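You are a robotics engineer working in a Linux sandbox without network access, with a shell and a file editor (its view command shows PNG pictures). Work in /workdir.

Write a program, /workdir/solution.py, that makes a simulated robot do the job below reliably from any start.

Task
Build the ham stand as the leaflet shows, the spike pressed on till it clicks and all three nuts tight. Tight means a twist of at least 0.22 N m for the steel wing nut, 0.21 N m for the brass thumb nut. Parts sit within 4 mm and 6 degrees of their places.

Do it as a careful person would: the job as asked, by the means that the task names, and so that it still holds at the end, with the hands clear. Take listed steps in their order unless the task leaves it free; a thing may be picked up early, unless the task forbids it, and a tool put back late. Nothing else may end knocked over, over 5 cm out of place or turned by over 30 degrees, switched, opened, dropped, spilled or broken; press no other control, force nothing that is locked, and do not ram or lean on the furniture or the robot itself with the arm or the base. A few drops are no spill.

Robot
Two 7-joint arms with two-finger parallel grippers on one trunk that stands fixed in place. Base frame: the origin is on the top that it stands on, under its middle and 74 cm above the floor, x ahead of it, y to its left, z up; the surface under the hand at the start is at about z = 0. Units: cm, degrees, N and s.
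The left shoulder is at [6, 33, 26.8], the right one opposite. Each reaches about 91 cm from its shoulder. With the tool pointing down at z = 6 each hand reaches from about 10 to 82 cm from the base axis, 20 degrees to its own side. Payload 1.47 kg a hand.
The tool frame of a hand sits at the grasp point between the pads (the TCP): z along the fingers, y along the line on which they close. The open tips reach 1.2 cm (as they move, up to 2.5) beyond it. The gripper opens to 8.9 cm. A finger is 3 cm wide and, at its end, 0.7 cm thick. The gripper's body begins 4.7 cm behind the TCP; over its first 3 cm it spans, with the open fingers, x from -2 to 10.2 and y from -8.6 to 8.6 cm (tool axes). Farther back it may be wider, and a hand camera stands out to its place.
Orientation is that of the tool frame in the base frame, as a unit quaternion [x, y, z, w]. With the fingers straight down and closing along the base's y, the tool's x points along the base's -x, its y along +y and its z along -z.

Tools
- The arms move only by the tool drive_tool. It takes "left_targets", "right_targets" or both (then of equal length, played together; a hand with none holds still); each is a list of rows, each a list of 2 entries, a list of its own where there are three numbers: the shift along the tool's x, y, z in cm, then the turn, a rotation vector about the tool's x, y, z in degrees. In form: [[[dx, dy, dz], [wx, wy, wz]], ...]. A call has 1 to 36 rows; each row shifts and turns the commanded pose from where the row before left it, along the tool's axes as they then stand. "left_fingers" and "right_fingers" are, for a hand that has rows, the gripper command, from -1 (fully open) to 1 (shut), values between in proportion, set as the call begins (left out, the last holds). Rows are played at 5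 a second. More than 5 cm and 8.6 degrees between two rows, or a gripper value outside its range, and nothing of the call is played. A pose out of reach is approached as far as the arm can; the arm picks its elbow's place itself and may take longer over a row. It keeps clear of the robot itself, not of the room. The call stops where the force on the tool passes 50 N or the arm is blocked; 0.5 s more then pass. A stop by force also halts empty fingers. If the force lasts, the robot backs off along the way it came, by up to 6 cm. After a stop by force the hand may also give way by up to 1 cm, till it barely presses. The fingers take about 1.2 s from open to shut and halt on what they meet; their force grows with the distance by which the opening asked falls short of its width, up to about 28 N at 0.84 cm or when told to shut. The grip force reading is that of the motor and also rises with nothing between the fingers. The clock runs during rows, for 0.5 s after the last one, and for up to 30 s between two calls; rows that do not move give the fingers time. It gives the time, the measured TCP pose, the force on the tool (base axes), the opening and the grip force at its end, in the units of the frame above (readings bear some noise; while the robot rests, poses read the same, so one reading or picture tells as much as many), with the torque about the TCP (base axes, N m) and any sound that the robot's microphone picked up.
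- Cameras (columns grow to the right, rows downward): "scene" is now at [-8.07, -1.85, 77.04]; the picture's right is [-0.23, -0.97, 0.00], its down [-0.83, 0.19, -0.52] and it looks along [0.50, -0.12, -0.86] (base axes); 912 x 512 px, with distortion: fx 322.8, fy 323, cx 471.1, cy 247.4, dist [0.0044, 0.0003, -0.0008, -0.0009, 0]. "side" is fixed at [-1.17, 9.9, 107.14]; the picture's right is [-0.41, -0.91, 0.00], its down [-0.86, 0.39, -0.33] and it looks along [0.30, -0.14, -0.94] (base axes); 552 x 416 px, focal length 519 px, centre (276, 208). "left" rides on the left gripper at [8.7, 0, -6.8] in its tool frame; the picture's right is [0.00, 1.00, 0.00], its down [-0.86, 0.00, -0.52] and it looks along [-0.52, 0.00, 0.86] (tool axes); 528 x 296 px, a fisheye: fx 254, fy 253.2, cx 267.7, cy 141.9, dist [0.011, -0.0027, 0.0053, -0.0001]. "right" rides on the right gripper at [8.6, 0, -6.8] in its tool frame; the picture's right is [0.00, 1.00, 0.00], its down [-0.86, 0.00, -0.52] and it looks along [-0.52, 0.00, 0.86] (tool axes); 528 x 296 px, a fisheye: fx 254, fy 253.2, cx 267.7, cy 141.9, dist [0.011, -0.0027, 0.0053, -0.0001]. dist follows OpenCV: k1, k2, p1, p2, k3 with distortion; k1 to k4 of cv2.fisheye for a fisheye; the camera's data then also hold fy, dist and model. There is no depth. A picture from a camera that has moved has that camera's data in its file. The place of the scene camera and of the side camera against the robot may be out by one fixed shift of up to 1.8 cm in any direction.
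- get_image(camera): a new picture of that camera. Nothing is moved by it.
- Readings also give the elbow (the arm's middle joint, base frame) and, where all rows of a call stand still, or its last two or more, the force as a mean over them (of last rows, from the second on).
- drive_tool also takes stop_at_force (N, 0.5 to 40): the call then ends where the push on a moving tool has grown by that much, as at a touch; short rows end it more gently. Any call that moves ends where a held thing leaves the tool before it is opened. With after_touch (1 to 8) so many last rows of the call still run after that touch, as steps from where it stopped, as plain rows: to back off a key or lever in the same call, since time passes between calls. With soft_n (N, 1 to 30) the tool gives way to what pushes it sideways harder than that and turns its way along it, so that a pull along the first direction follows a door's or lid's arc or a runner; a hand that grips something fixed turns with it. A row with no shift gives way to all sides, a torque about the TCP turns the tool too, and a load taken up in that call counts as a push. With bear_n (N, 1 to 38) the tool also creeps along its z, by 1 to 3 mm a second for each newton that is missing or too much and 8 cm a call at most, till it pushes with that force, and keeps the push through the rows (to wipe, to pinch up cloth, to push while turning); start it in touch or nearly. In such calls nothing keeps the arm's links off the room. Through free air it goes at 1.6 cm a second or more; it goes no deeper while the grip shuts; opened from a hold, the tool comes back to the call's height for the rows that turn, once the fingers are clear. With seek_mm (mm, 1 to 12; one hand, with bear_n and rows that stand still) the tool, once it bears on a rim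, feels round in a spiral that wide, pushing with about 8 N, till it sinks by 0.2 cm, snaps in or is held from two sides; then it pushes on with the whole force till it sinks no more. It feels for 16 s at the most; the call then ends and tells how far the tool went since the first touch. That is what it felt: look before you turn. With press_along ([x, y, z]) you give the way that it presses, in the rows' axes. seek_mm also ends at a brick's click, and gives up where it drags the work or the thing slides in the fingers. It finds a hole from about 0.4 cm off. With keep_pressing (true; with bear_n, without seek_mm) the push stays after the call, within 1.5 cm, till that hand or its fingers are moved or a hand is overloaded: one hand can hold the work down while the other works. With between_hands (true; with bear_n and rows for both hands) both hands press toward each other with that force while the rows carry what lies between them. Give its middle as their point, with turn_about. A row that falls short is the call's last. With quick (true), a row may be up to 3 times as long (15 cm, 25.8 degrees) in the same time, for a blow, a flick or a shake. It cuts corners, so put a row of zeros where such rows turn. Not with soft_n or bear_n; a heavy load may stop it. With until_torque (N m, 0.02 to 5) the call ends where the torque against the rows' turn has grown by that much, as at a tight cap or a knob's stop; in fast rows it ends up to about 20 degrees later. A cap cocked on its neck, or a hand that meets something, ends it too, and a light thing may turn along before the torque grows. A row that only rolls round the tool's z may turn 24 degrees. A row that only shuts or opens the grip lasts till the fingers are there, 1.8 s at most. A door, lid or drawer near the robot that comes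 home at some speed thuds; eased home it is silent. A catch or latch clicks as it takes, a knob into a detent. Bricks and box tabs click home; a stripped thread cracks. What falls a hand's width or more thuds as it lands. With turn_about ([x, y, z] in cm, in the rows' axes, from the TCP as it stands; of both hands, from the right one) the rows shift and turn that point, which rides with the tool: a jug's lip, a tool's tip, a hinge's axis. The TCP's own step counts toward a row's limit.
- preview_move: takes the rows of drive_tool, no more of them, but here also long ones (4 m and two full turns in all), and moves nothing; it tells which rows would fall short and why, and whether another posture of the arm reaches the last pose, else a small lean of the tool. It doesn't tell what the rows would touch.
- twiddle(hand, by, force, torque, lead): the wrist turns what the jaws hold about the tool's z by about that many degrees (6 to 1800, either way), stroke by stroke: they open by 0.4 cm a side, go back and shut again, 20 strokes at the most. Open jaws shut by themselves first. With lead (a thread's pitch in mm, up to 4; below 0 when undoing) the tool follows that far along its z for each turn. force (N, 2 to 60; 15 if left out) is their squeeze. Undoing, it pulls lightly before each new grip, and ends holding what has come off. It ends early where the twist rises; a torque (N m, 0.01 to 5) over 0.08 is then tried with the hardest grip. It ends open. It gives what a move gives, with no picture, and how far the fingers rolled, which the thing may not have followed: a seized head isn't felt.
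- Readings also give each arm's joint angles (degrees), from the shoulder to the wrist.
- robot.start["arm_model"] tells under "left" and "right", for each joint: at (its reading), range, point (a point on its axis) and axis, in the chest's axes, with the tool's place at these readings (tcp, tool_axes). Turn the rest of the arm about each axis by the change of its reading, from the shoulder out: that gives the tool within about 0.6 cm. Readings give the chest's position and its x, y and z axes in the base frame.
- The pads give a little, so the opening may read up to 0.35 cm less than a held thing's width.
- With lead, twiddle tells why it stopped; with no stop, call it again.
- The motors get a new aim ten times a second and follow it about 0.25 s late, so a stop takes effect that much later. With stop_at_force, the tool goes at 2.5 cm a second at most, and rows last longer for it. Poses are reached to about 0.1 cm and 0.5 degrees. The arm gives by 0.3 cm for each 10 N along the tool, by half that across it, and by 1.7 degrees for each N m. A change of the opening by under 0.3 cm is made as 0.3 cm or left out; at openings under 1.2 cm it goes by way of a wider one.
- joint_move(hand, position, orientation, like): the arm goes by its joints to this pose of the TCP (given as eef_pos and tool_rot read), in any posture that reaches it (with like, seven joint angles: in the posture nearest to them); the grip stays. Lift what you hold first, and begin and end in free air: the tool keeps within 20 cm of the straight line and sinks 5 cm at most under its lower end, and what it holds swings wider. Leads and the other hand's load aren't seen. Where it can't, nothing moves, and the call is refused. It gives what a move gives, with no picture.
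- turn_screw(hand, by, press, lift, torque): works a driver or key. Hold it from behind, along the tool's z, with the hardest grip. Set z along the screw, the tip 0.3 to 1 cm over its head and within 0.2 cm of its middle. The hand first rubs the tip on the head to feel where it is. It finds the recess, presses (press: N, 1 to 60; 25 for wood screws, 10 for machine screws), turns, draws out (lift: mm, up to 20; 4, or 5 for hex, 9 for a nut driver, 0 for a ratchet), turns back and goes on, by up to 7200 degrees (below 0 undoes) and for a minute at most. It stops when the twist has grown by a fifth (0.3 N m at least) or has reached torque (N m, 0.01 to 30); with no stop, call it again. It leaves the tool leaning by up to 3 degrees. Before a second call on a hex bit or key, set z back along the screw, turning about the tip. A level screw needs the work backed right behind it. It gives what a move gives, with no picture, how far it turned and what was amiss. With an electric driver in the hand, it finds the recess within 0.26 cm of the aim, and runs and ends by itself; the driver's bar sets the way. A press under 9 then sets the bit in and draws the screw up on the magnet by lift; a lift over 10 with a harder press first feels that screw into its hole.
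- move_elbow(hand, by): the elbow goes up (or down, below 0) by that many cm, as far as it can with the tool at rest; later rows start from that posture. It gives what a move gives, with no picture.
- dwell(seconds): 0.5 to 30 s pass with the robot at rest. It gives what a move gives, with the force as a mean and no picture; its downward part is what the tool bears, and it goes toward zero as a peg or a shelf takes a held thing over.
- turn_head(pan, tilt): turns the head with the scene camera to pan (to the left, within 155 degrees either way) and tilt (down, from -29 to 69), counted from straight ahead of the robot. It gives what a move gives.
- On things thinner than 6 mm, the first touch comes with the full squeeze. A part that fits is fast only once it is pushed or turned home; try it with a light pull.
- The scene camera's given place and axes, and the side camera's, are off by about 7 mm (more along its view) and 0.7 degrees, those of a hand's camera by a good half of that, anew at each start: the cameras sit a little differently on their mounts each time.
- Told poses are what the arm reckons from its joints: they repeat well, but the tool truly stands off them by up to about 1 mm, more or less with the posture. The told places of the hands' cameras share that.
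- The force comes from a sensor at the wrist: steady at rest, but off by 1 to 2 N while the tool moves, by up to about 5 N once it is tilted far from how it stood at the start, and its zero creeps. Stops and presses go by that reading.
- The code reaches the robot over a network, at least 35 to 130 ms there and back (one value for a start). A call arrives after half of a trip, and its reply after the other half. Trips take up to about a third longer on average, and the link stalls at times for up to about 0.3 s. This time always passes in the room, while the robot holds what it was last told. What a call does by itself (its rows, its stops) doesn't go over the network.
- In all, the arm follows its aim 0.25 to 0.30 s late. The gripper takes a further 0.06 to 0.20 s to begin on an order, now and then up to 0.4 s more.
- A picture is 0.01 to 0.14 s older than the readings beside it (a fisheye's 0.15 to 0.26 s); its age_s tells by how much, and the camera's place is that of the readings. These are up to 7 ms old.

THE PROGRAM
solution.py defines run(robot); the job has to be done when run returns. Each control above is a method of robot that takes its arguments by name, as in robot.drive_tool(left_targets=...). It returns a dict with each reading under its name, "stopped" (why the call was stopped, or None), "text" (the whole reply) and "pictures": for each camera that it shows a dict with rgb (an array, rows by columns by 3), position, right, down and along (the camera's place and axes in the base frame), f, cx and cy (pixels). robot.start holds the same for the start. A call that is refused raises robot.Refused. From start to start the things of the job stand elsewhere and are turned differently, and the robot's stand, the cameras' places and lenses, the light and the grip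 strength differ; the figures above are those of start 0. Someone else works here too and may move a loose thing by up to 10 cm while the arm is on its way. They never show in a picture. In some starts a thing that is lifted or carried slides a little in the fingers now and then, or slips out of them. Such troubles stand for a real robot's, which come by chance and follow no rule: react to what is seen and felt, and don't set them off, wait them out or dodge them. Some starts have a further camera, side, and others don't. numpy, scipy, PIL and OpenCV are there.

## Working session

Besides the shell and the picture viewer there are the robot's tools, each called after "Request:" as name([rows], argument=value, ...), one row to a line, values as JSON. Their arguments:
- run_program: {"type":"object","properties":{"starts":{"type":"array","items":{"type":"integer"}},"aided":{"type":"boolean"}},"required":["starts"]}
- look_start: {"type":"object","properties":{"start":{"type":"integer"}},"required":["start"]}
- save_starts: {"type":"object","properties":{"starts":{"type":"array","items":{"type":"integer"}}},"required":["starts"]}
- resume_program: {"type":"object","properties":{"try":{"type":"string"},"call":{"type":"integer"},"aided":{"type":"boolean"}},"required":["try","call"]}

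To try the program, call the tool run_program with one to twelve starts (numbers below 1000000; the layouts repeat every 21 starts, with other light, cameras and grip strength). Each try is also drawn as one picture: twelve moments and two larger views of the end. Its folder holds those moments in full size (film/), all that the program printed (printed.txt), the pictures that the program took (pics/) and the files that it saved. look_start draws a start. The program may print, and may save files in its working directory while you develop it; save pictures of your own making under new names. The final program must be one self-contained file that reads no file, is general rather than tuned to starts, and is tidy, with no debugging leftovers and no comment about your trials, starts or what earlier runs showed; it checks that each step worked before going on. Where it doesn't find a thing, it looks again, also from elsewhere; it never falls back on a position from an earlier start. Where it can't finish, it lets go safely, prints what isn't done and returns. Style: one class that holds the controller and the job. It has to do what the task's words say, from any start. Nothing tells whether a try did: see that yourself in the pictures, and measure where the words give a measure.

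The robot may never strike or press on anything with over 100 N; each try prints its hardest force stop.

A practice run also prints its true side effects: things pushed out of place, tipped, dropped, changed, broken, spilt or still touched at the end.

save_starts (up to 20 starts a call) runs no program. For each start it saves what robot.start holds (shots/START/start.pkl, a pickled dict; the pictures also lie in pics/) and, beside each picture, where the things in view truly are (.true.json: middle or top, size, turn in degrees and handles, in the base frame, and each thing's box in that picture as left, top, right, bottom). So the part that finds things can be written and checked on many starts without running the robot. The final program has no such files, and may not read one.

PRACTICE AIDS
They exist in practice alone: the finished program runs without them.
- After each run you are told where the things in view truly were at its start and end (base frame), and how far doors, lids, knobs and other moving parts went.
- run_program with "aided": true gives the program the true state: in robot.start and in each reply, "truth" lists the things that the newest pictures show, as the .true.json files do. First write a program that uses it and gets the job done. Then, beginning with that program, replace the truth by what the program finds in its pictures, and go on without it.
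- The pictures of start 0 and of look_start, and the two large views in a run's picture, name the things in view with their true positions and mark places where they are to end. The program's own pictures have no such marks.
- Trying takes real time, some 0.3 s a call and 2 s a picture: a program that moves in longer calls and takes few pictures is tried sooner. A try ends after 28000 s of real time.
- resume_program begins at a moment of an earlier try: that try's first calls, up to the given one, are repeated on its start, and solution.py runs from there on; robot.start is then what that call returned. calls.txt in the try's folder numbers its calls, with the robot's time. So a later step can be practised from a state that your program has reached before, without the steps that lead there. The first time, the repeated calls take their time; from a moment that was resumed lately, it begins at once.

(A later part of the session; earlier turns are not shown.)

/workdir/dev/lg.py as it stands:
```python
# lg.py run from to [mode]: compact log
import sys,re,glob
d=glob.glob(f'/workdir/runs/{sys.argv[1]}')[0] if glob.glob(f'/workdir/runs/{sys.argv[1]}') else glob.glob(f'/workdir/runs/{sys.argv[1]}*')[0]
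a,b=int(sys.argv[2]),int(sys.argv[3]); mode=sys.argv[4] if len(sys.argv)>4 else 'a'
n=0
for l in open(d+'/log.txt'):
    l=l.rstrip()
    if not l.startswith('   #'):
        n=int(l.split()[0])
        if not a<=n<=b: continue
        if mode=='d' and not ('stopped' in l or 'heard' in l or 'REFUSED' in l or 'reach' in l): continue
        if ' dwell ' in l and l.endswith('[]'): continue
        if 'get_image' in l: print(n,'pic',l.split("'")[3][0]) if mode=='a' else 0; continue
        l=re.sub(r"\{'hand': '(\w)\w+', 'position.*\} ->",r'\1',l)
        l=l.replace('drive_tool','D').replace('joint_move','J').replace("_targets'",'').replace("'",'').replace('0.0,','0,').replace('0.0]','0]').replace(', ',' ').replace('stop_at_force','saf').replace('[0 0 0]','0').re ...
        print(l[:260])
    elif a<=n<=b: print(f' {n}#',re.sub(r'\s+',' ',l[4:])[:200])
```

View /workdir/start0/pics/000_scene.png

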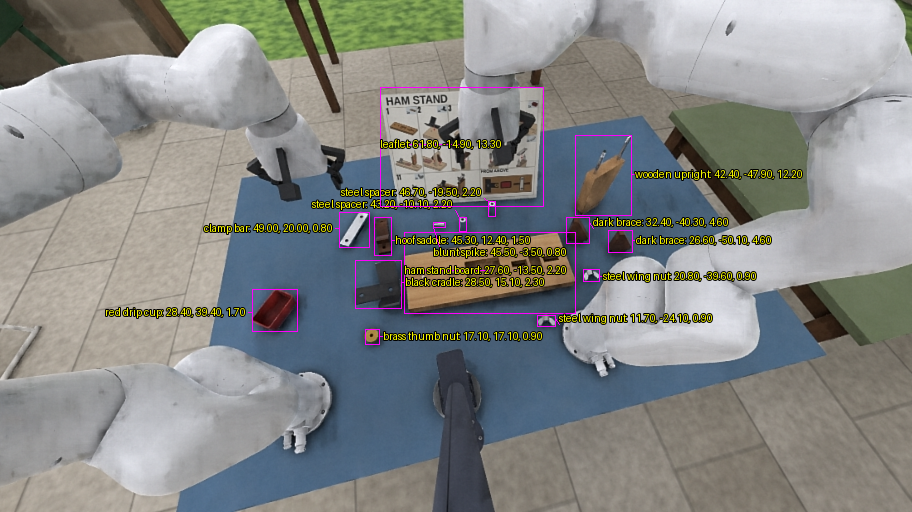

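```bash
cd /workdir; python3 dev/lg.py 023_start2 60 1400 d | grep -v "confirm\|found" | cut -c1-170 | head -230
```

```text
 79#  calibrated left 11 [np.float32(0.96)]
 79#  [cp survey call 79]
 79#  plan cradle left True 0.0 4.96 [ 26.06 -11.47 3.1 ]
82 t=None preview_move {left: 4x[[0 0 1.77] [0 0 0]]} -> None None None None [every row is in reach]
 89#  gripped 5.02 4.96 27.4 [-0.5 0.5 1.2]
 92#  held cradle 0.88 [0.93 0.89] [ 0.03 0.03 -0.06] [-0.13 0.19 0.07]
96 t=None preview_move {left: 2x[[-0.01 0.05 1.9] [0 0 0]]} -> None None None None [every row is in reach]
 98#  held cradle 0.86 [0.91 0.88] [0.1 0.01 0. ] [-0.04 -0.26 0.12]
 101#  held cradle 0.90 [0.93 0.88] [-0.02 -0. 0.01] [-0.01 -0.04 0. ]
 103#  aimed [ 0.07 -0.04 1.66] [ 0.08 0.32 -0.22] F[ 0.1 0. -1.6]
 104#  sunk [ 0.05 -0.07 0. ] [ 0.08 0.32 -0.22] F[0.9 0. 2.7]
 106#  held cradle 0.89 [0.91 0.88] [-0.03 -0.01 -0.02] [0.04 0.12 0.04]
 106#  seen [ 0.06 -0.08 0.03] [-0.14 0.16 -0.25] F[ 1.1 -1.2 1.5]
 106#  [cp in0 call 106]
 110#  [cp done0 call 110]
 110#  plan spike left False 8.5 1.6 [14. 8. 0.27]
114 t=None preview_move {left: 4x[[0 0.01 1.76] [0 0 -0]]} -> None None None None [every row is in reach]
 121#  gripped 1.58 1.6 27.3 [ 0. -0.7 -0.2]
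 124#  held spike 0.93 [0.43 1. ] [-0.02 0.07 0.02] [ 0.01 -0.46 0.03]
128 t=None preview_move {left: 3x[[-1.51 0 0.7] [0 0 0]]} -> None None None None [every row is in reach]
 130#  held spike 0.86 [0.12 1. ] [-0.16 -0.04 -0. ] [-0.01 -0.16 -0.1 ]
132 t=187.8 D {left: 13x[[-0.08 0 0.04] 0] saf: 2} -> [15.16 7.97 2.93] [-0.1 -0.2 0.3] [0.02 0.02 -0.06] 1.58 [stopped in row 13 (left hand): the force on the tool chang
 132#  set down -0.19988892403670955
 136#  plan spike right True 1.2 1.6 [26.06 -8.32 3.52]
144 t=None preview_move {right: 4x[[-0.02 -0.02 1.75] [0 0 0]]} -> None None None None [every row is in reach]
 151#  gripped 1.55 1.6 27.8 [ 0.2 0.2 -0.1]
 154#  held spike 0.94 [1. 1.] [ 0.07 0.02 -0.02] [0.06 1.07 0. ]
157 t=None preview_move {right: 2x[[0.01 0.06 1.7] [0 0 -0]]} -> None None None None [every row is in reach]
 159#  held spike 0.89 [1. 1.] [-0. 0. -0.04] [-0. -0.56 -0. ]
 162#  held spike 0.72 [1. 1.] [ 0.03 -0.02 -0.06] [-0.01 -0.42 -0. ]
 164#  aimed [-0.03 -0.03 1.23] [ 0.16 -0.42 -0.02] F[ 0.2 -0.4 -0.4]
 166#  sunk [-0.04 0.04 0.18] [ 0.16 -0.19 -0.03] F[-0.6 -1.1 5.8]
 168#  held spike 0.84 [1. 1.] [-0.07 -0.01 -0.03] [-0.06 -0.88 0. ]
 168#  seen [-0.04 0. 0.2 ] [-0.65 -0.22 -0.02] F[-0.4 -1.3 5.7]
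 168#  [cp in1 call 168]
176 t=247.5 D {right: 11x[[0 0 0.1] 0] saf: 3} -> [26.13 -8.29 9.28] [0.1 -0.1 0.6] [0.02 0.02 0] 0.0 [stopped in row 8 (right hand): the force on the tool changed by as 
177 t=250.9 D {right: 14x[[0 0 0.06] 0] saf: 12} -> [26.32 -8.08 9.29] [-0.2 -0.9 3.6] [0.01 0.03 0] 0.0 [stopped in row 14 (right hand): the force on the tool changed by
 177#  press [0.29 0.24 3.36] [-0.2 -0.9 3.6] False
178 t=254.1 D {right: 14x[[0 0 0.06] 0] saf: 12} -> [26.37 -8.03 9.29] [-0.2 -0.6 3.5] [0 0.02 0] 0.0 [stopped in row 13 (right hand): the force on the tool changed by as
 178#  press [0.35 0.3 3.36] [-0.2 -0.6 3.5] False
179 t=257.2 D {right: 14x[[0 0 0.06] 0] saf: 12} -> [26.38 -7.99 9.29] [-0.1 -0.6 4.0] [-0.03 0.07 -0.01] 0.0 [stopped in row 13 (right hand): the force on the tool chang
 179#  press [0.36 0.34 3.36] [-0.1 -0.6 4. ] False
180 t=263.4 D {right: 32x[[0 0 0.06] 0] saf: 38} -> [26.36 -7.96 9.29] [-0.1 0.1 3.1] [-0.04 0.07 0] 0.0 [stopped in row 27 (right hand): the force on the tool changed by
 180#  press [0.34 0.37 3.36] [-0.1 0.1 3.1] False
 181#  SETBACK the spike has not clicked
 183#  plan spike left True 0.7 1.6 [26.04 -8.32 3.51]
189 t=None preview_move {left: 4x[[-0.04 0.03 1.75] [0 0 0]]} -> None None None None [every row is in reach]
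 196#  gripped 1.55 1.6 27.4 [0.2 1.3 0.1]
 199#  held spike 0.90 [1. 1.] [-0.07 0.04 -0.09] [ 0.09 1. -0. ]
201 t=None preview_move {left: 2x[[-0.01 0 1.7] [0 0 0]]} -> None None None None [every row is in reach]
 203#  held spike 0.86 [1. 1.] [ 0.01 0.01 -0.04] [ 0.06 -0.15 -0. ]
 206#  held spike 0.82 [1. 1.] [ 0.03 0.01 -0.02] [ 0. -0.72 -0. ]
 208#  aimed [-0.02 0.03 1.17] [-0.17 -0.16 -0.26] F[ 0. -0.4 -0.7]
 210#  sunk [0.02 0.01 0.12] [ 0.06 -0.39 -0.26] F[-0.3 -0.1 5.3]
 212#  held spike 0.87 [1. 1.] [-0.36 0.01 0.21] [ 0. -0.64 0. ]
 212#  seen [ 0.03 -0.34 -0.09] [-0.55 -0.39 -0.26] F[ 0.3 -0.3 5.1]
 215#  held spike 0.84 [0.98 1. ] [ 0.26 0. -0.08] [ 0.04 1.49 -0. ]
 218#  held spike 0.83 [1. 1.] [ 0.07 -0.01 -0.06] [ 0.01 0.08 -0. ]
 220#  aimed [ 0.08 -0.09 1.18] [ 0.02 -0.03 0.34] F[ 0.1 -0.4 -0.5]
 221#  sunk [ 0.04 -0.01 0.07] [ 0.14 -0.15 0.23] F[-1.2 2.4 9.5]
 223#  held spike 0.76 [1. 1.] [-0.09 0.01 -0.03] [ 0.01 -1.07 0. ]
 223#  seen [ 0.03 -0.1 0.08] [-0.93 -0.12 0.19] F[-1.4 2.6 9.7]
 223#  [cp in1 call 223]
231 t=330.9 D {left: 11x[[0 0 0.1] 0] saf: 3} -> [26.13 -8.44 9.23] [0.2 -0.3 0.3] [0.04 0.01 -0.01] 0.0 [stopped in row 9 (left hand): the force on the tool changed by a
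 232#  press [ 0.17 -0.33 3.18] [-0.2 -0.3 11.2] False
233 t=336.8 D {left: 14x[[0 0 0.06] 0] saf: 12} -> [26.26 -8.84 9.25] [0 -0.2 3.6] [0.08 0.01 -0.01] 0.0 [stopped in row 9 (left hand): the force on the tool changed by a
 233#  press [ 0.23 -0.48 3.3 ] [ 0. -0.2 3.6] False
234 t=340.2 D {left: 14x[[0 0 0.06] 0] saf: 12} -> [26.36 -9.11 9.09] [0.1 -0.3 0] [0.04 -0.01 -0.01] 0.0 [stopped in row 14 (left hand): the force on the tool changed by
 234#  press [ 0.34 -0.76 3.14] [ 0.1 -0.3 0. ] False
 235#  press [ 0.69 -1.29 2.4 ] [ 0.6 0.4 16.9] False
 236#  SETBACK the spike has not clicked
 238#  plan spike left True 0.7 1.6 [26.03 -8.39 3.52]
243 t=None preview_move {left: 4x[[-0.01 0 1.75] [0 0 0]]} -> None None None None [every row is in reach]
 250#  gripped 1.55 1.6 27.6 [-0.2 0.1 0.3]
 253#  held spike 0.90 [1. 1.] [ 0.02 0.03 -0.07] [ 0.03 0.53 -0. ]
258 t=None preview_move {left: 2x[[0 0 1.7] [0 0 -0]]} -> None None None None [every row is in reach]
 260#  held spike 0.84 [1. 1.] [-0.09 0.03 -0.04] [-0.03 -0.05 -0. ]
 263#  held spike 0.82 [1. 1.] [ 0.04 -0. -0.03] [-0.08 -0.48 -0. ]
 265#  aimed [-0.08 0.02 1.25] [ 0.11 0.29 -0.13] F[ 0.3 -0.4 -0.4]
 267#  sunk [0.02 0.05 0.2 ] [ 0.23 -0.06 -0.13] F[ 0.2 -0.3 5. ]
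 269#  held spike 0.83 [1. 1.] [-0.31 -0. 0.23] [-0.02 -0.15 -0. ]
 269#  seen [ 0.01 -0.25 -0.04] [ 0.08 -0.11 -0.17] F[ 0.3 -0.1 5.5]
 269#  [cp in1 call 269]
277 t=404.1 D {left: 11x[[0 0 0.1] 0] saf: 3} -> [26.01 -8.36 9.23] [0.4 -0.5 0.9] [0.05 0.03 0.01] 0.0 [stopped in row 8 (left hand): the force on the tool changed by as
 278#  press [ 0.05 -0.23 3.24] [ 0. 0.1 11.6] False
279 t=410.4 D {left: 14x[[0 0 0.06] 0] saf: 12} -> [26.22 -8.72 9.26] [-0.1 0.2 3.1] [0.05 0 -0.01] 0.0 [stopped in row 11 (left hand): the force on the tool changed by a
 279#  press [ 0.18 -0.33 3.36] [-0.1 0.2 3.1] False
280 t=414.2 D {left: 14x[[0 0 0.06] 0] saf: 12} -> [26.34 -9.0 9.17] [0.5 -0.7 1.6] [0.08 0.04 -0.01] 0.0 [stopped in row 14 (left hand): the force on the tool changed by
 280#  press [ 0.31 -0.63 3.27] [ 0.5 -0.7 1.6] False
 281#  press [ 0.44 -1.1 3.13] [-4.2 6.8 32.1] False
 282#  SETBACK the spike has not clicked
 284#  plan spike left True 0.7 1.6 [26.05 -8.41 3.47]
287 t=None preview_move {left: 4x[[0 0 1.75] [0 0 -0]]} -> None None None None [every row is in reach]
 294#  gripped 1.55 1.6 28.4 [ 0.2 -0.2 -0.4]
 297#  held spike 0.83 [1. 1.] [-0.07 0.05 -0.05] [ 0.03 -0.09 -0. ]
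299 t=None preview_move {left: 2x[[-0.05 0 1.7] [0 0 -0]]} -> None None None None [every row is in reach]
 301#  held spike 0.93 [1. 1.] [ 0.22 0.01 -0.08] [ 0.06 1.47 -0. ]
 304#  held spike 0.83 [0.99 1. ] [ 0.01 0.02 -0.02] [ 0.08 -0.76 -0. ]
 306#  aimed [-0.04 -0.03 1.12] [-0.18 -0.15 -0.11] F[-0.1 -0.1 -0.8]
 308#  sunk [ 0.02 -0.01 0.13] [ 0.05 -0.27 -0.11] F[ 0.4 -0.4 3.2]
 310#  held spike 0.94 [1. 1.] [-0.28 -0. 0.23] [-0.02 -0.55 -0. ]
 310#  seen [ 0.01 -0.32 -0.09] [-0.52 -0.31 -0.14] F[ 0.2 -0.4 3.5]
 313#  held spike 0.79 [0.98 1. ] [ 0.17 0.01 -0.09] [ 0.05 1.64 -0. ]
 316#  held spike 0.90 [1. 1.] [ 0.03 -0.02 -0.06] [-0.04 -0.03 0. ]
 318#  aimed [ 0.05 -0.05 1.12] [ 0.11 0.03 -0.17] F[ 0.2 -0.3 -0.5]
 320#  sunk [0.15 0.12 0.73] [ 0.34 -0.2 -0.16] F[0.6 0.6 6.3]
 322#  held spike 0.83 [1. 1.] [ 0.02 0.02 -0.03] [-0.01 -0.38 0. ]
 322#  seen [0.16 0.12 0.76] [-0.09 -0.2 -0.16] F[0.8 1. 6.3]
 325#  held spike 0.87 [1. 1.] [ 0.05 0. -0.03] [-0.03 -0.31 0. ]
 328#  held spike 0.86 [1. 1.] [ 0.04 0. -0.02] [-0.02 -0.57 -0. ]
 330#  aimed [0.14 0.04 1.21] [-0.18 -0.22 -0.06] F[ 0.1 -0.1 -0.5]
 331#  sunk [0.06 0.02 0.1 ] [ 0.05 -0.33 -0.06] F[-1.3 2.6 9.7]
 333#  held spike 0.91 [1. 1.] [-0.35 -0.01 0.21] [-0.03 -0.32 -0. ]
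 333#  seen [ 0.05 -0.33 -0.12] [-0.28 -0.37 -0.06] F[-1.3 2.6 9.8]
 336#  held spike 0.73 [0.99 1. ] [ 0.16 -0.02 -0.07] [0. 1.39 0. ]
 339#  held spike 0.84 [1. 1.] [ 0.04 0.02 -0.03] [ 0.05 -0.02 -0. ]
 341#  aimed [-0.03 0.01 1.2 ] [0.16 0.04 0.16] F[ 0.4 0.1 -0.8]
 343#  sunk [0.02 0.05 0.69] [ 0.16 -0.19 0.05] F[-1.3 0.7 8.9]
 345#  held spike 0.80 [1. 1.] [ 0.04 -0.01 -0.04] [-0.02 -0.51 -0. ]
 345#  seen [0.02 0.09 0.72] [-0.36 -0.22 0.04] F[-1.5 0.6 8.9]
 348#  held spike 0.78 [1. 1.] [ 0.04 -0.01 -0.03] [ 0.02 -0.55 -0. ]
 351#  held spike 0.88 [1. 1.] [ 0. -0.01 -0.04] [ 0.01 -0.13 -0. ]
 353#  aimed [-0.02 -0.13 1.16] [-0.29 0.01 0.06] F[ 0. -0.3 -0.8]
 354#  sunk [ 0.03 -0.04 0.08] [-0.18 -0.22 0.07] F[-0.7 1.5 7.8]
 356#  held spike 0.77 [1. 1.] [-0.02 0.02 -0.03] [ 0.03 -0.32 0. ]
 356#  seen [ 0.03 -0.07 0.1 ] [-0.5 -0.17 0.02] F[-0.7 1.6 8. ]
 356#  [cp in1 call 356]
364 t=520.8 D {left: 11x[[0 0 0.1] 0] saf: 3} -> [26.08 -8.48 9.24] [0.2 0 0] [0.01 -0.01 -0.01] 0.0 [stopped in row 9 (left hand): the force on the tool changed by as mu
365 t=524.5 D {left: 14x[[0 0 0.06] 0] saf: 12} -> [26.17 -8.59 9.24] [0.4 -0.4 1.3] [0.07 0.03 -0.01] 0.0 [stopped in row 14 (left hand): the force on the tool changed b
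 365#  press [ 0.18 -0.22 3.32] [ 0.4 -0.4 1.3] False
366 t=528.2 D {left: 14x[[0 0 0.06] 0] saf: 12} -> [26.24 -8.76 9.24] [-0.1 0.2 2.3] [0.04 0 0] 0.0 [stopped in row 14 (left hand): the force on the tool changed by as mu
 366#  press [ 0.25 -0.38 3.32] [-0.1 0.2 2.3] False
367 t=531.4 D {left: 14x[[0 0 0.06] 0] saf: 12} -> [26.31 -8.93 9.25] [0 0.4 3.0] [0 0.02 0] 0.0 [stopped in row 13 (left hand): the force on the tool changed by as much 
 367#  press [ 0.32 -0.55 3.33] [0. 0.4 3. ] False
 368#  press [ 0.4 -0.87 3.2 ] [-5.4 8.5 35.7] False
 369#  SETBACK the spike has not clicked
 371#  plan spike left True 0.7 1.6 [26. -8.39 3.5 ]
374 t=None preview_move {left: 4x[[0 0 1.75] 0]} -> None None None None [every row is in reach]
 381#  gripped 1.55 1.6 27.9 [ 0.1 0.9 -0.2]
 384#  held spike 0.97 [1. 1.] [ 0.06 0.06 -0.08] [0.21 0.91 0.01]
386 t=None preview_move {left: 2x[[0 0 1.7] 0]} -> None None None None [every row is in reach]
 388#  held spike 0.89 [1. 1.] [ 0.09 0.01 -0.05] [ 0.17 -0.16 -0. ]
 391#  held spike 0.82 [1. 1.] [ 0.01 -0. -0.04] [ 0.08 -0.31 -0. ]
 393#  aimed [-0. 0.04 1.15] [-0.3 0.1 0.03] F[ 0.1 0.1 -0.6]
 395#  sunk [0.06 0.08 0.19] [-0.07 -0.12 0.03] F[-0.2 0.5 4.7]
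 397#  held spike 0.79 [1. 1.] [ 0.02 -0. -0.02] [-0. -0.41 -0. ]
 397#  seen [0.05 0.07 0.2 ] [-0.48 -0.12 0.01] F[0.1 0.5 5. ]
 397#  [cp in1 call 397]
405 t=583.2 D {left: 11x[[0 0 0.1] 0] saf: 3} -> [25.95 -8.41 9.26] [0.2 0 -0.2] [0.01 0.02 0] 0.0 [stopped in row 9 (left hand): the force on the tool changed by as much
406 t=586.7 D {left: 14x[[0 0 0.06] 0] saf: 12} -> [26.04 -8.54 9.26] [0.1 0.6 2.6] [0.02 0.03 0] 0.0 [stopped in row 14 (left hand): the force on the tool changed by as 
 406#  press [ 0.06 -0.16 3.33] [0.1 0.6 2.6] False
407 t=590.4 D {left: 14x[[0 0 0.06] 0] saf: 12} -> [26.12 -8.74 9.28] [0.2 0.4 2.5] [0.04 0.06 0] 0.0 [stopped in row 14 (left hand): the force on the tool changed by as 
 407#  press [ 0.14 -0.36 3.35] [0.2 0.4 2.5] False
408 t=594.0 D {left: 14x[[0 0 0.06] 0] saf: 12} -> [26.23 -8.87 9.26] [-0.2 0.2 3.1] [-0.02 0.01 -0.01] 0.0 [stopped in row 14 (left hand): the force on the tool changed 
 408#  press [ 0.26 -0.51 3.33] [-0.2 0.2 3.1] False
 409#  press [ 0.37 -0.91 3.21] [-5.5 8.3 35.4] False
 410#  SETBACK the spike has not clicked
 412#  plan spike left True 0.7 1.6 [26. -8.4 3.5]
415 t=None preview_move {left: 4x[[0 -0.01 1.75] 0]} -> None None None None [every row is in reach]
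 422#  gripped 1.55 1.6 28.3 [0.7 2.9 0.1]
 425#  held spike 0.93 [1. 1.] [ 0.06 0.05 -0.07] [ 0.1 0.9 -0. ]
427 t=None preview_move {left: 2x[[0 0 1.7] [0 0 0]]} -> None None None None [every row is in reach]
 429#  held spike 0.91 [1. 1.] [ 0.06 0.01 -0.04] [ 0.05 -0.03 -0. ]
 432#  held spike 0.86 [1. 1.] [ 0.02 0.01 -0.04] [ 0.02 -0.55 -0. ]
 434#  aimed [-0.02 -0.02 1.2 ] [-0.22 -0.19 0.17] F[ 0.6 -0.1 -0.4]
 436#  sunk [0.03 0.03 0.14] [ 0.01 -0.31 0.17] F[0. 0.6 5.1]
 438#  held spike 0.83 [1. 1.] [-0.06 0. -0.03] [ 0.01 -0.98 0. ]
 438#  seen [ 0.02 -0.01 0.16] [-1.05 -0.32 0.17] F[0.1 0.7 5.3]
 438#  [cp in1 call 438]
446 t=645.1 D {left: 11x[[0 0 0.1] 0] saf: 3} -> [26.0 -8.39 9.25] [0.3 0 0] [0.02 0.04 -0.01] 0.0 [stopped in row 9 (left hand): the force on the tool changed by as much
 447#  press [ 0.15 -0.21 3.23] [-0.3 0.9 11.1] False
448 t=651.3 D {left: 14x[[0 0 0.06] 0] saf: 12} -> [26.23 -8.71 9.25] [-0.2 0.2 3.3] [0.03 -0.01 0] 0.0 [stopped in row 10 (left hand): the force on the tool changed by a
 448#  press [ 0.2 -0.34 3.33] [-0.2 0.2 3.3] False
449 t=654.7 D {left: 14x[[0 0 0.06] 0] saf: 12} -> [26.34 -9.01 9.16] [0.3 -0.4 0.1] [0.04 0.02 -0.01] 0.0 [stopped in row 14 (left hand): the force on the tool changed b
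 449#  press [ 0.32 -0.65 3.24] [ 0.3 -0.4 0.1] False
450 t=661.7 D {left: 32x[[0 0 0.06] 0] saf: 38} -> [26.49 -9.26 8.24] [2.0 -1.3 0.3] [-0.06 0 -0.01] 0.0 [stops so far: 1 the hardest at 50 N stopped in row 32 (left hand
 450#  press [ 0.47 -0.91 2.32] [ 2. -1.3 0.3] False
 451#  SETBACK the spike has not clicked
 453#  plan spike left True 0.7 1.6 [26.03 -8.4 3.5 ]
456 t=None preview_move {left: 4x[[0 -0.01 1.75] [0 0 0]]} -> None None None None [every row is in reach]
 463#  gripped 1.55 1.6 27.6 [0.5 0.2 0.1]
 466#  held spike 0.92 [1. 1.] [ 0.03 0.06 -0.1 ] [0.14 0.82 0. ]
468 t=None preview_move {left: 2x[[-0.01 0 1.7] [0 0 0]]} -> None None None None [every row is in reach]
 470#  held spike 0.91 [1. 1.] [ 0.08 0.02 -0.05] [ 0.14 -0.21 -0. ]
 473#  held spike 0.79 [1. 1.] [-0.01 -0. -0.05] [ 0.05 -0.09 -0. ]
 475#  aimed [ 0.06 -0. 1.21] [ 0.07 -0.02 0.07] F[ 0.3 0. -0.8]
 477#  sunk [0.05 0.04 0.18] [-0.16 -0.02 0.18] F[-0.1 0.4 4.6]
 479#  held spike 0.91 [1. 1.] [-0.29 0.01 0.22] [-0.01 -0.32 0. ]
 479#  seen [ 0.04 -0.24 -0.04] [-0.48 -0.03 0.11] F[0. 0.3 4.6]
 479#  [cp in1 call 479]
487 t=706.4 D {left: 11x[[0 0 0.1] 0] saf: 3} -> [25.99 -8.5 9.25] [0.1 0.2 0.5] [-0.01 0.02 0] 0.0 [stops so far: 1 the hardest at 50 N stopped in row 10 (left hand): th
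 488#  press [ 0.1 -0.33 3.23] [-0.2 0.3 11.2] False
489 t=712.2 D {left: 14x[[0 0 0.06] 0] saf: 12} -> [26.14 -8.8 9.26] [0 0.2 3.0] [0.05 0.03 -0.01] 0.0 [stops so far: 1 the hardest at 50 N stopped in row 9 (left hand): 
 489#  press [ 0.13 -0.42 3.34] [0. 0.2 3. ] False
490 t=715.7 D {left: 14x[[0 0 0.06] 0] saf: 12} -> [26.26 -9.09 9.09] [0 -0.2 -0.4] [0.03 -0.03 0] 0.0 [stops so far: 1 the hardest at 50 N stopped in row 14 (left hand):
 490#  press [ 0.26 -0.73 3.17] [ 0. -0.2 -0.4] False
 491#  press [ 0.55 -1.24 2.45] [ 0.5 -0.1 16.4] False
 492#  SETBACK the spike has not clicked
 494#  plan spike left True 0.7 1.6 [26.02 -8.4 3.5 ]
497 t=None preview_move {left: 4x[[0 0 1.75] [0 0 0]]} -> None None None None [every row is in reach]
 504#  gripped 1.55 1.6 27.8 [ 0.2 1. -0.3]
 507#  held spike 0.94 [1. 1.] [ 0.04 0.05 -0.07] [ 0.07 0.68 -0. ]
512 t=None preview_move {left: 2x[[0 0 1.7] [0 0 0]]} -> None None None None [every row is in reach]
 514#  held spike 0.91 [1. 1.] [ 0.11 -0.02 -0.05] [-0.05 -0.06 -0. ]
 517#  held spike 0.76 [1. 1.] [ 0.01 -0.01 -0.05] [-0.05 -0.35 0. ]
 519#  aimed [-0.04 0.01 1.23] [ 0.12 -0.18 0.17] F[ 0.4 -0.2 -0.7]
 521#  sunk [0.01 0.03 0.13] [ 0.23 -0.41 0.17] F[ 0.4 -0.2 4.8]
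 523#  held spike 0.91 [1. 1.] [-0.35 0. 0.22] [ 0.01 -0.91 -0. ]
 523#  seen [ 0.03 0.36 -0.08] [ 1.13 -0.42 0.19] F[ 0.6 -0.2 4.8]
 526#  held spike 0.84 [0.98 1. ] [ 0.28 0.01 -0.09] [ 0.04 1.89 -0. ]
 529#  held spike 0.77 [1. 1.] [ 0.06 0. -0.05] [0. 0.16 0. ]
 531#  aimed [-0.06 -0.01 1.23] [ 0.05 -0.08 -0.18] F[ 0.3 0. -0.8]
 532#  sunk [0.01 0.04 0.07] [ 0.16 -0.31 -0.18] F[0. 1.2 7.6]
 534#  held spike 0.92 [1. 1.] [-0.31 -0.01 0.22] [-0.05 -0.8 0. ]
 534#  seen [ 0.03 0.35 -0.13] [ 0.98 -0.24 -0.17] F[0. 1.2 7.6]
 537#  held spike 0.69 [0.98 1. ] [ 0.17 0. -0.08] [0.01 1.75 0. ]
 540#  held spike 0.78 [1. 1.] [ 0.05 -0.03 -0.04] [ 0.01 -0.35 -0. ]
 542#  aimed [0.09 0. 1.17] [0.14 0.26 0.15] F[ 0.4 -0.2 -0.7]
 544#  sunk [0.15 0.04 0.68] [0.02 0.49 0.15] F[-0.5 -0.6 6.3]
 546#  held spike 0.80 [1. 1.] [ 0.04 0.01 -0.05] [-0.01 -0.64 -0. ]
 546#  seen [ 0.16 -0. 0.74] [0.66 0.53 0.19] F[-0.6 -0.6 6.1]
 549#  held spike 0.82 [1. 1.] [ 0.01 -0. -0.05] [ 0.04 -0.31 -0. ]
 552#  held spike 0.77 [1. 1.] [ 0.05 0. -0.04] [-0.05 -0.42 -0. ]
 554#  aimed [-0.07 0.06 1.16] [-0.07 -0.05 0.15] F[ 0.2 -0.2 -0.6]
 555#  sunk [-0.01 0.07 0.08] [ 0.04 -0.16 0.15] F[-0.5 1.4 7.6]
 557#  held spike 0.92 [1. 1.] [-0.36 -0. 0.21] [-0.04 -0.97 0. ]
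 557#  seen [ 0.02 0.44 -0.13] [ 0.97 -0.13 0.13] F[-0.3 1.5 7.3]
 560#  held spike 0.81 [0.98 1. ] [ 0.26 0.03 -0.08] [ 0.05 1.81 -0. ]
 563#  held spike 0.84 [1. 1.] [ 0.01 -0.02 -0.04] [-0.04 0.01 -0. ]
 565#  aimed [-0.12 0.01 1.15] [0.24 0.23 0.14] F[ 0.1 -0.4 -0.6]
```

```bash
cd /workdir; python3 dev/lg.py 023_start2 565 1400 d | grep -v "confirm\|found\|preview\|held\|gripped\|aimed\|D {\|seen" | cut -c1-130 | head -120; grep -h "heard" runs/023_start*/log.txt | sed 's/.*->//' | cut -c1-220
```

```text
 566#  sunk [-0.02 0.13 0. ] [0.47 0.01 0.13] F[1.6 0.5 7. ]
 568#  [cp in1 call 568]
 577#  press [ 0.11 -0.31 3.24] [ 0. 0.5 11.4] False
 578#  press [ 0.19 -0.4 3.33] [ 0.3 -0.2 2.5] False
 579#  press [ 0.36 -0.74 3.31] [ 0.1 -0.3 1.5] False
 580#  press [ 0.46 -1.14 2.39] [-2.4 1.5 16.8] True
 581#  [cp done1 call 581]
 581#  plan brass thumb nut right True 5.7 3.06 [ 25.92 -15.58 3.49]
 611#  sunk [ 0.01 -0. 0.74] [ 0.15 -0.07 -0.18] F[ 0.7 1.1 -2.8]
 613#  [cp in2 call 613]
 614#  stroke 0 0.77 None [0.02, -0.12, 0.03] [-3.5 -3.6 0.7] 3.2
 621#  stroke 1 0.71 None [-0.06, -0.02, 0.02] [-3.1 -0.1 0.4] 3.2
 628#  stroke 2 0.64 None [-0.04, -0.01, -0.04] [ 1.4 1.5 -0.2] 3.2
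 635#  stroke 3 0.56 None [-0.08, 0.01, -0.03] [ 1.4 1.7 -2.7] 3.2
 642#  stroke 4 0.51 None [0.01, 0.12, 0.03] [-5.9 4.1 0.3] 3.2
 649#  stroke 5 0.46 None [-0.23, 0.12, 0.02] [-2.4 0.9 0. ] 3.2
 656#  stroke 6 0.39 None [-0.1, 0.01, 0.03] [-4.1 0.2 0. ] 3.2
 663#  stroke 7 0.34 None [-0.06, -0.04, 0.04] [-0.4 -2.4 0.2] 3.2
 670#  stroke 8 0.27 None [0.16, 0.0, 0.04] [-6.2 -2.3 0.8] 3.2
 677#  stroke 9 0.2 None [-0.22, 0.25, 0.03] [-5.2 -0.9 0.4] 3.2
 684#  stroke 10 0.14 None [-0.25, 0.07, 0.03] [-3.2 -1.9 0.4] 3.2
 691#  stroke 11 0.08 None [-0.27, 0.08, 0.11] [-2.3 -1.1 0.4] 3.2
 698#  stroke 12 0.02 stopped in row 8 (right hand): the torque grew by the amount asked; the commanded pose is now the measured o
 699#  rest [-0.16, 0.09, -0.13] [-0.13 -0.34 33.95]
 700#  again stopped in row 3 (right hand): the torque grew by the amount asked; the commanded pose is now the measured one [-0.09
 701#  again stopped in row 3 (right hand): the torque grew by the amount asked; the commanded pose is now the measured one [0.01,
 702#  again stopped in row 3 (right hand): the torque grew by the amount asked; the commanded pose is now the measured one [0.06,
 706#  [cp done2 call 706]
 706#  plan drip cup left True 0.7 5.5 [ 25.94 -23.55 1.1 ]
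 734#  sunk [-0.02 0.02 0.08] [ 0.09 -0.54 0.39] F[ 0.5 -0.5 3.1]
 736#  [cp in3 call 736]
 740#  [cp done3 call 740]
 740#  plan upright right True 1.2 2.8 [ 25.67 -37.32 1.29]
 768#  sunk [0. 0.05 0.06] [0.13 0.04 0.07] F[-1.3 0.1 2.8]
 770#  [cp in4 call 770]
 774#  [cp done4 call 774]
 774#  plan brace right True 3.9 1.6 [ 25.78 -33.05 1.57]
 803#  sunk [-0.15 0.02 1.46] [-0. 0.84 0.07] F[-0.8 1.1 5.6]
 814#  sunk [-0.01 0.05 0.02] [ 0.25 -0.66 -0.01] F[-1.6 0.1 8.6]
 816#  [cp in5 call 816]
 820#  [cp done5 call 820]
 820#  plan brace right True 3.4 1.6 [ 25.78 -41.51 1.62]
 846#  sunk [-0.01 0.02 0.03] [0.16 0.15 0.14] F[-0.7 0.7 3.8]
 848#  [cp in6 call 848]
 852#  [cp done6 call 852]
 852#  plan saddle right True 1.6 3.4 [ 25.73 -37.23 18. ]
 879#  sunk [-0.13 -0.16 7.43] [-0.86 -0.14 -0.05] F[0.8 0.5 4.7]
 893#  sunk [0.01 0.22 0.21] [-0.09 -0.31 -0.15] F[-1.1 0.6 6. ]
 895#  [cp in7 call 895]
 899#  [cp done7 call 899]
 899#  plan spacer right True 1.3 1.8 [ 21.46 -37.14 19.21]
 925#  sunk [ 0.05 -0.02 0.12] [ 0.04 -0.32 0.25] F[-1.1 0.9 3.4]
 927#  [cp in8 call 927]
 931#  [cp done8 call 931]
 931#  plan spacer right True 0.6 1.8 [ 30.09 -37.41 19.22]
 958#  sunk [0.01 0.09 0.24] [-0.24 0.06 -0.31] F[1.2 0.4 3.3]
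 970#  sunk [-0.01 0.06 0.28] [-0.07 -0.12 -0.07] F[-0.9 0.5 7.4]
 982#  sunk [0. 0.12 0.33] [0.25 0.21 0.2 ] F[0.1 1.1 7.5]
 994#  sunk [-0.01 0.16 0.3 ] [-0.13 0.06 -0.17] F[-1.2 1.7 7.3]
 1007#  sunk [-0.06 0.05 0.33] [ 0.18 -0.13 0.21] F[1.1 0.2 7.1]
 1019#  sunk [0.2 0.14 6.52] [ 0.19 -0.03 -0.3 ] F[-0.8 0.9 7.1]
 1030#  sunk [-0.2 0.25 6.56] [ 0.31 -0.1 -0.16] F[-1. 1. 7.4]
 1042#  sunk [ 0.03 -0.05 6.54] [ 0.26 -0.24 -0.01] F[-0.7 0.5 8.2]
 1045#  SETBACK the spacer does not go onto its seat
 1049#  plan spacer right True 0.1 1.8 [ 30.09 -37.28 19.11]
 1061#  sunk [0.05 0.11 6.53] [ 0.19 -0.3 0.21] F[-0.2 0.2 4. ]
 1073#  sunk [0.02 0.02 0.29] [ 0.07 0.05 -0.23] F[-0.9 1.3 7.4]
 1085#  sunk [-0.06 0.09 4.71] [ 0.35 -0.12 0.16] F[-1.2 1.2 6.9]
 1099#  sunk [ 0.05 -0.02 0.33] [ 0.25 -0.22 -0.08] F[-1. 1.5 7.5]
 1111#  sunk [0.1 0.16 6.51] [0.41 0.04 0.32] F[-0.9 0.9 7. ]
 1123#  sunk [-0.16 0.31 6.47] [ 0.21 -0.16 0.16] F[-0.6 0.7 6.7]
 1135#  sunk [ 0.03 -0.01 6.54] [-0.01 0.01 -0.11] F[-0.9 0.4 6.9]
 1147#  sunk [0.18 0.26 6.52] [ 0.34 0.11 -0.01] F[-0.8 0.6 7. ]
 1150#  SETBACK the spacer does not go onto its seat
 1154#  plan spacer right True 0.0 1.8 [ 30.13 -37.37 19.09]
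 1168#  sunk [0.02 0.09 0.29] [-0.11 0.18 0.26] F[-1.2 1. 4.1]
 1170#  [cp in9 call 1170]
 1174#  [cp done9 call 1174]
 1174#  plan clamp bar right True 0.9 2.8 [ 25.89 -37.19 22.82]
 1196#  SETBACK the board is no longer where it was
 1283#  plan clamp bar right True 0.2 2.8 [ 25.89 -37.3 22.82]
 1287#  SETBACK the board is no longer where it was
 1373#  plan clamp bar right True 0.2 2.8 [ 25.89 -37.3 22.82]
 1377#  SETBACK the board is no longer where it was
 [26.41, -9.36, 8.3] [-2.4, 1.5, 16.8] [0.23, 0.07, 0.0] 0.0 ['heard: snap', 'stops so far: 1, the hardest at 50 N']
 [26.53, 17.45, 9.18] [-0.3, 0.7, 3.9] [0.08, 0.13, -0.02] 0.0 ['heard: snap', 'stopped in row 27 (left hand): the force on the tool changed by as much as was asked']
 [26.82, 5.8, 9.17] [-0.5, 0.4, 2.1] [0.03, 0.03, 0.0] 0.0 ['heard: snap', 'stopped in row 32 (left hand): the force on the tool changed by as much as was asked']
```

```bash
cd /workdir; for s in 0 1 2 3 4 5; do grep -h "again\|# *rest\|stroke.*stopped" runs/023_start$s/log.txt | sed 's/(right hand).*measured one//; s/(left hand).*measured one//' | cut -c1-120; done; ls runs/023_start2 | grep -v "^v0\|^v1\|cp_"; cat runs/023_start2/printed.txt | tail -8 | cut -c1-200
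```

```text
   # stroke 12 0.02 stopped in row 8  [-0.01, -0.02, -0.32] [-3.3 -1.1  1.9] 2.97
   #   rest [-0.16, 0.09, -0.13] [-0.13 -0.34 33.95]
   #   again stopped in row 3  [-0.09, -0.04, -0.37] [-0.02 -0.37 34.72]
   #   again stopped in row 3  [0.01, 0.07, -0.07] [-0.02 -0.37 35.55]
   #   again stopped in row 3  [0.06, 0.09, -0.29] [-0.02 -0.37 36.28]
   # stroke 12 0.02 stopped in row 4  [-0.06, 0.01, -0.45] [-1.2  0.2  0.4] 2.95
   #   rest [-0.17, -0.15, -0.26] [ 0.17 -0.15 14.42]
   #   again stopped in row 3  [0.12, 0.19, -0.09] [ 0.02 -0.19 14.99]
   #   again stopped in row 3  [-0.01, 0.2, -0.27] [ 0.02 -0.19 15.57]
   #   again stopped in row 3  [0.02, -0.07, -0.3] [-0.04 -0.29 16.14]
calls.txt
film
film.png
log.txt
pics
printed.txt
solution.py
truth.pkl
v2003.pkl
v2007.pkl
v2011.pkl
  File "solution.py", line 1633, in build
    self.persist(self.advance, *step)
    ~~~~~~~~~~~~^^^^^^^^^^^^^^^^^^^^^
  File "solution.py", line 1627, in persist
    raise RuntimeError("too many setbacks")
RuntimeError: too many setbacks

done 10
```

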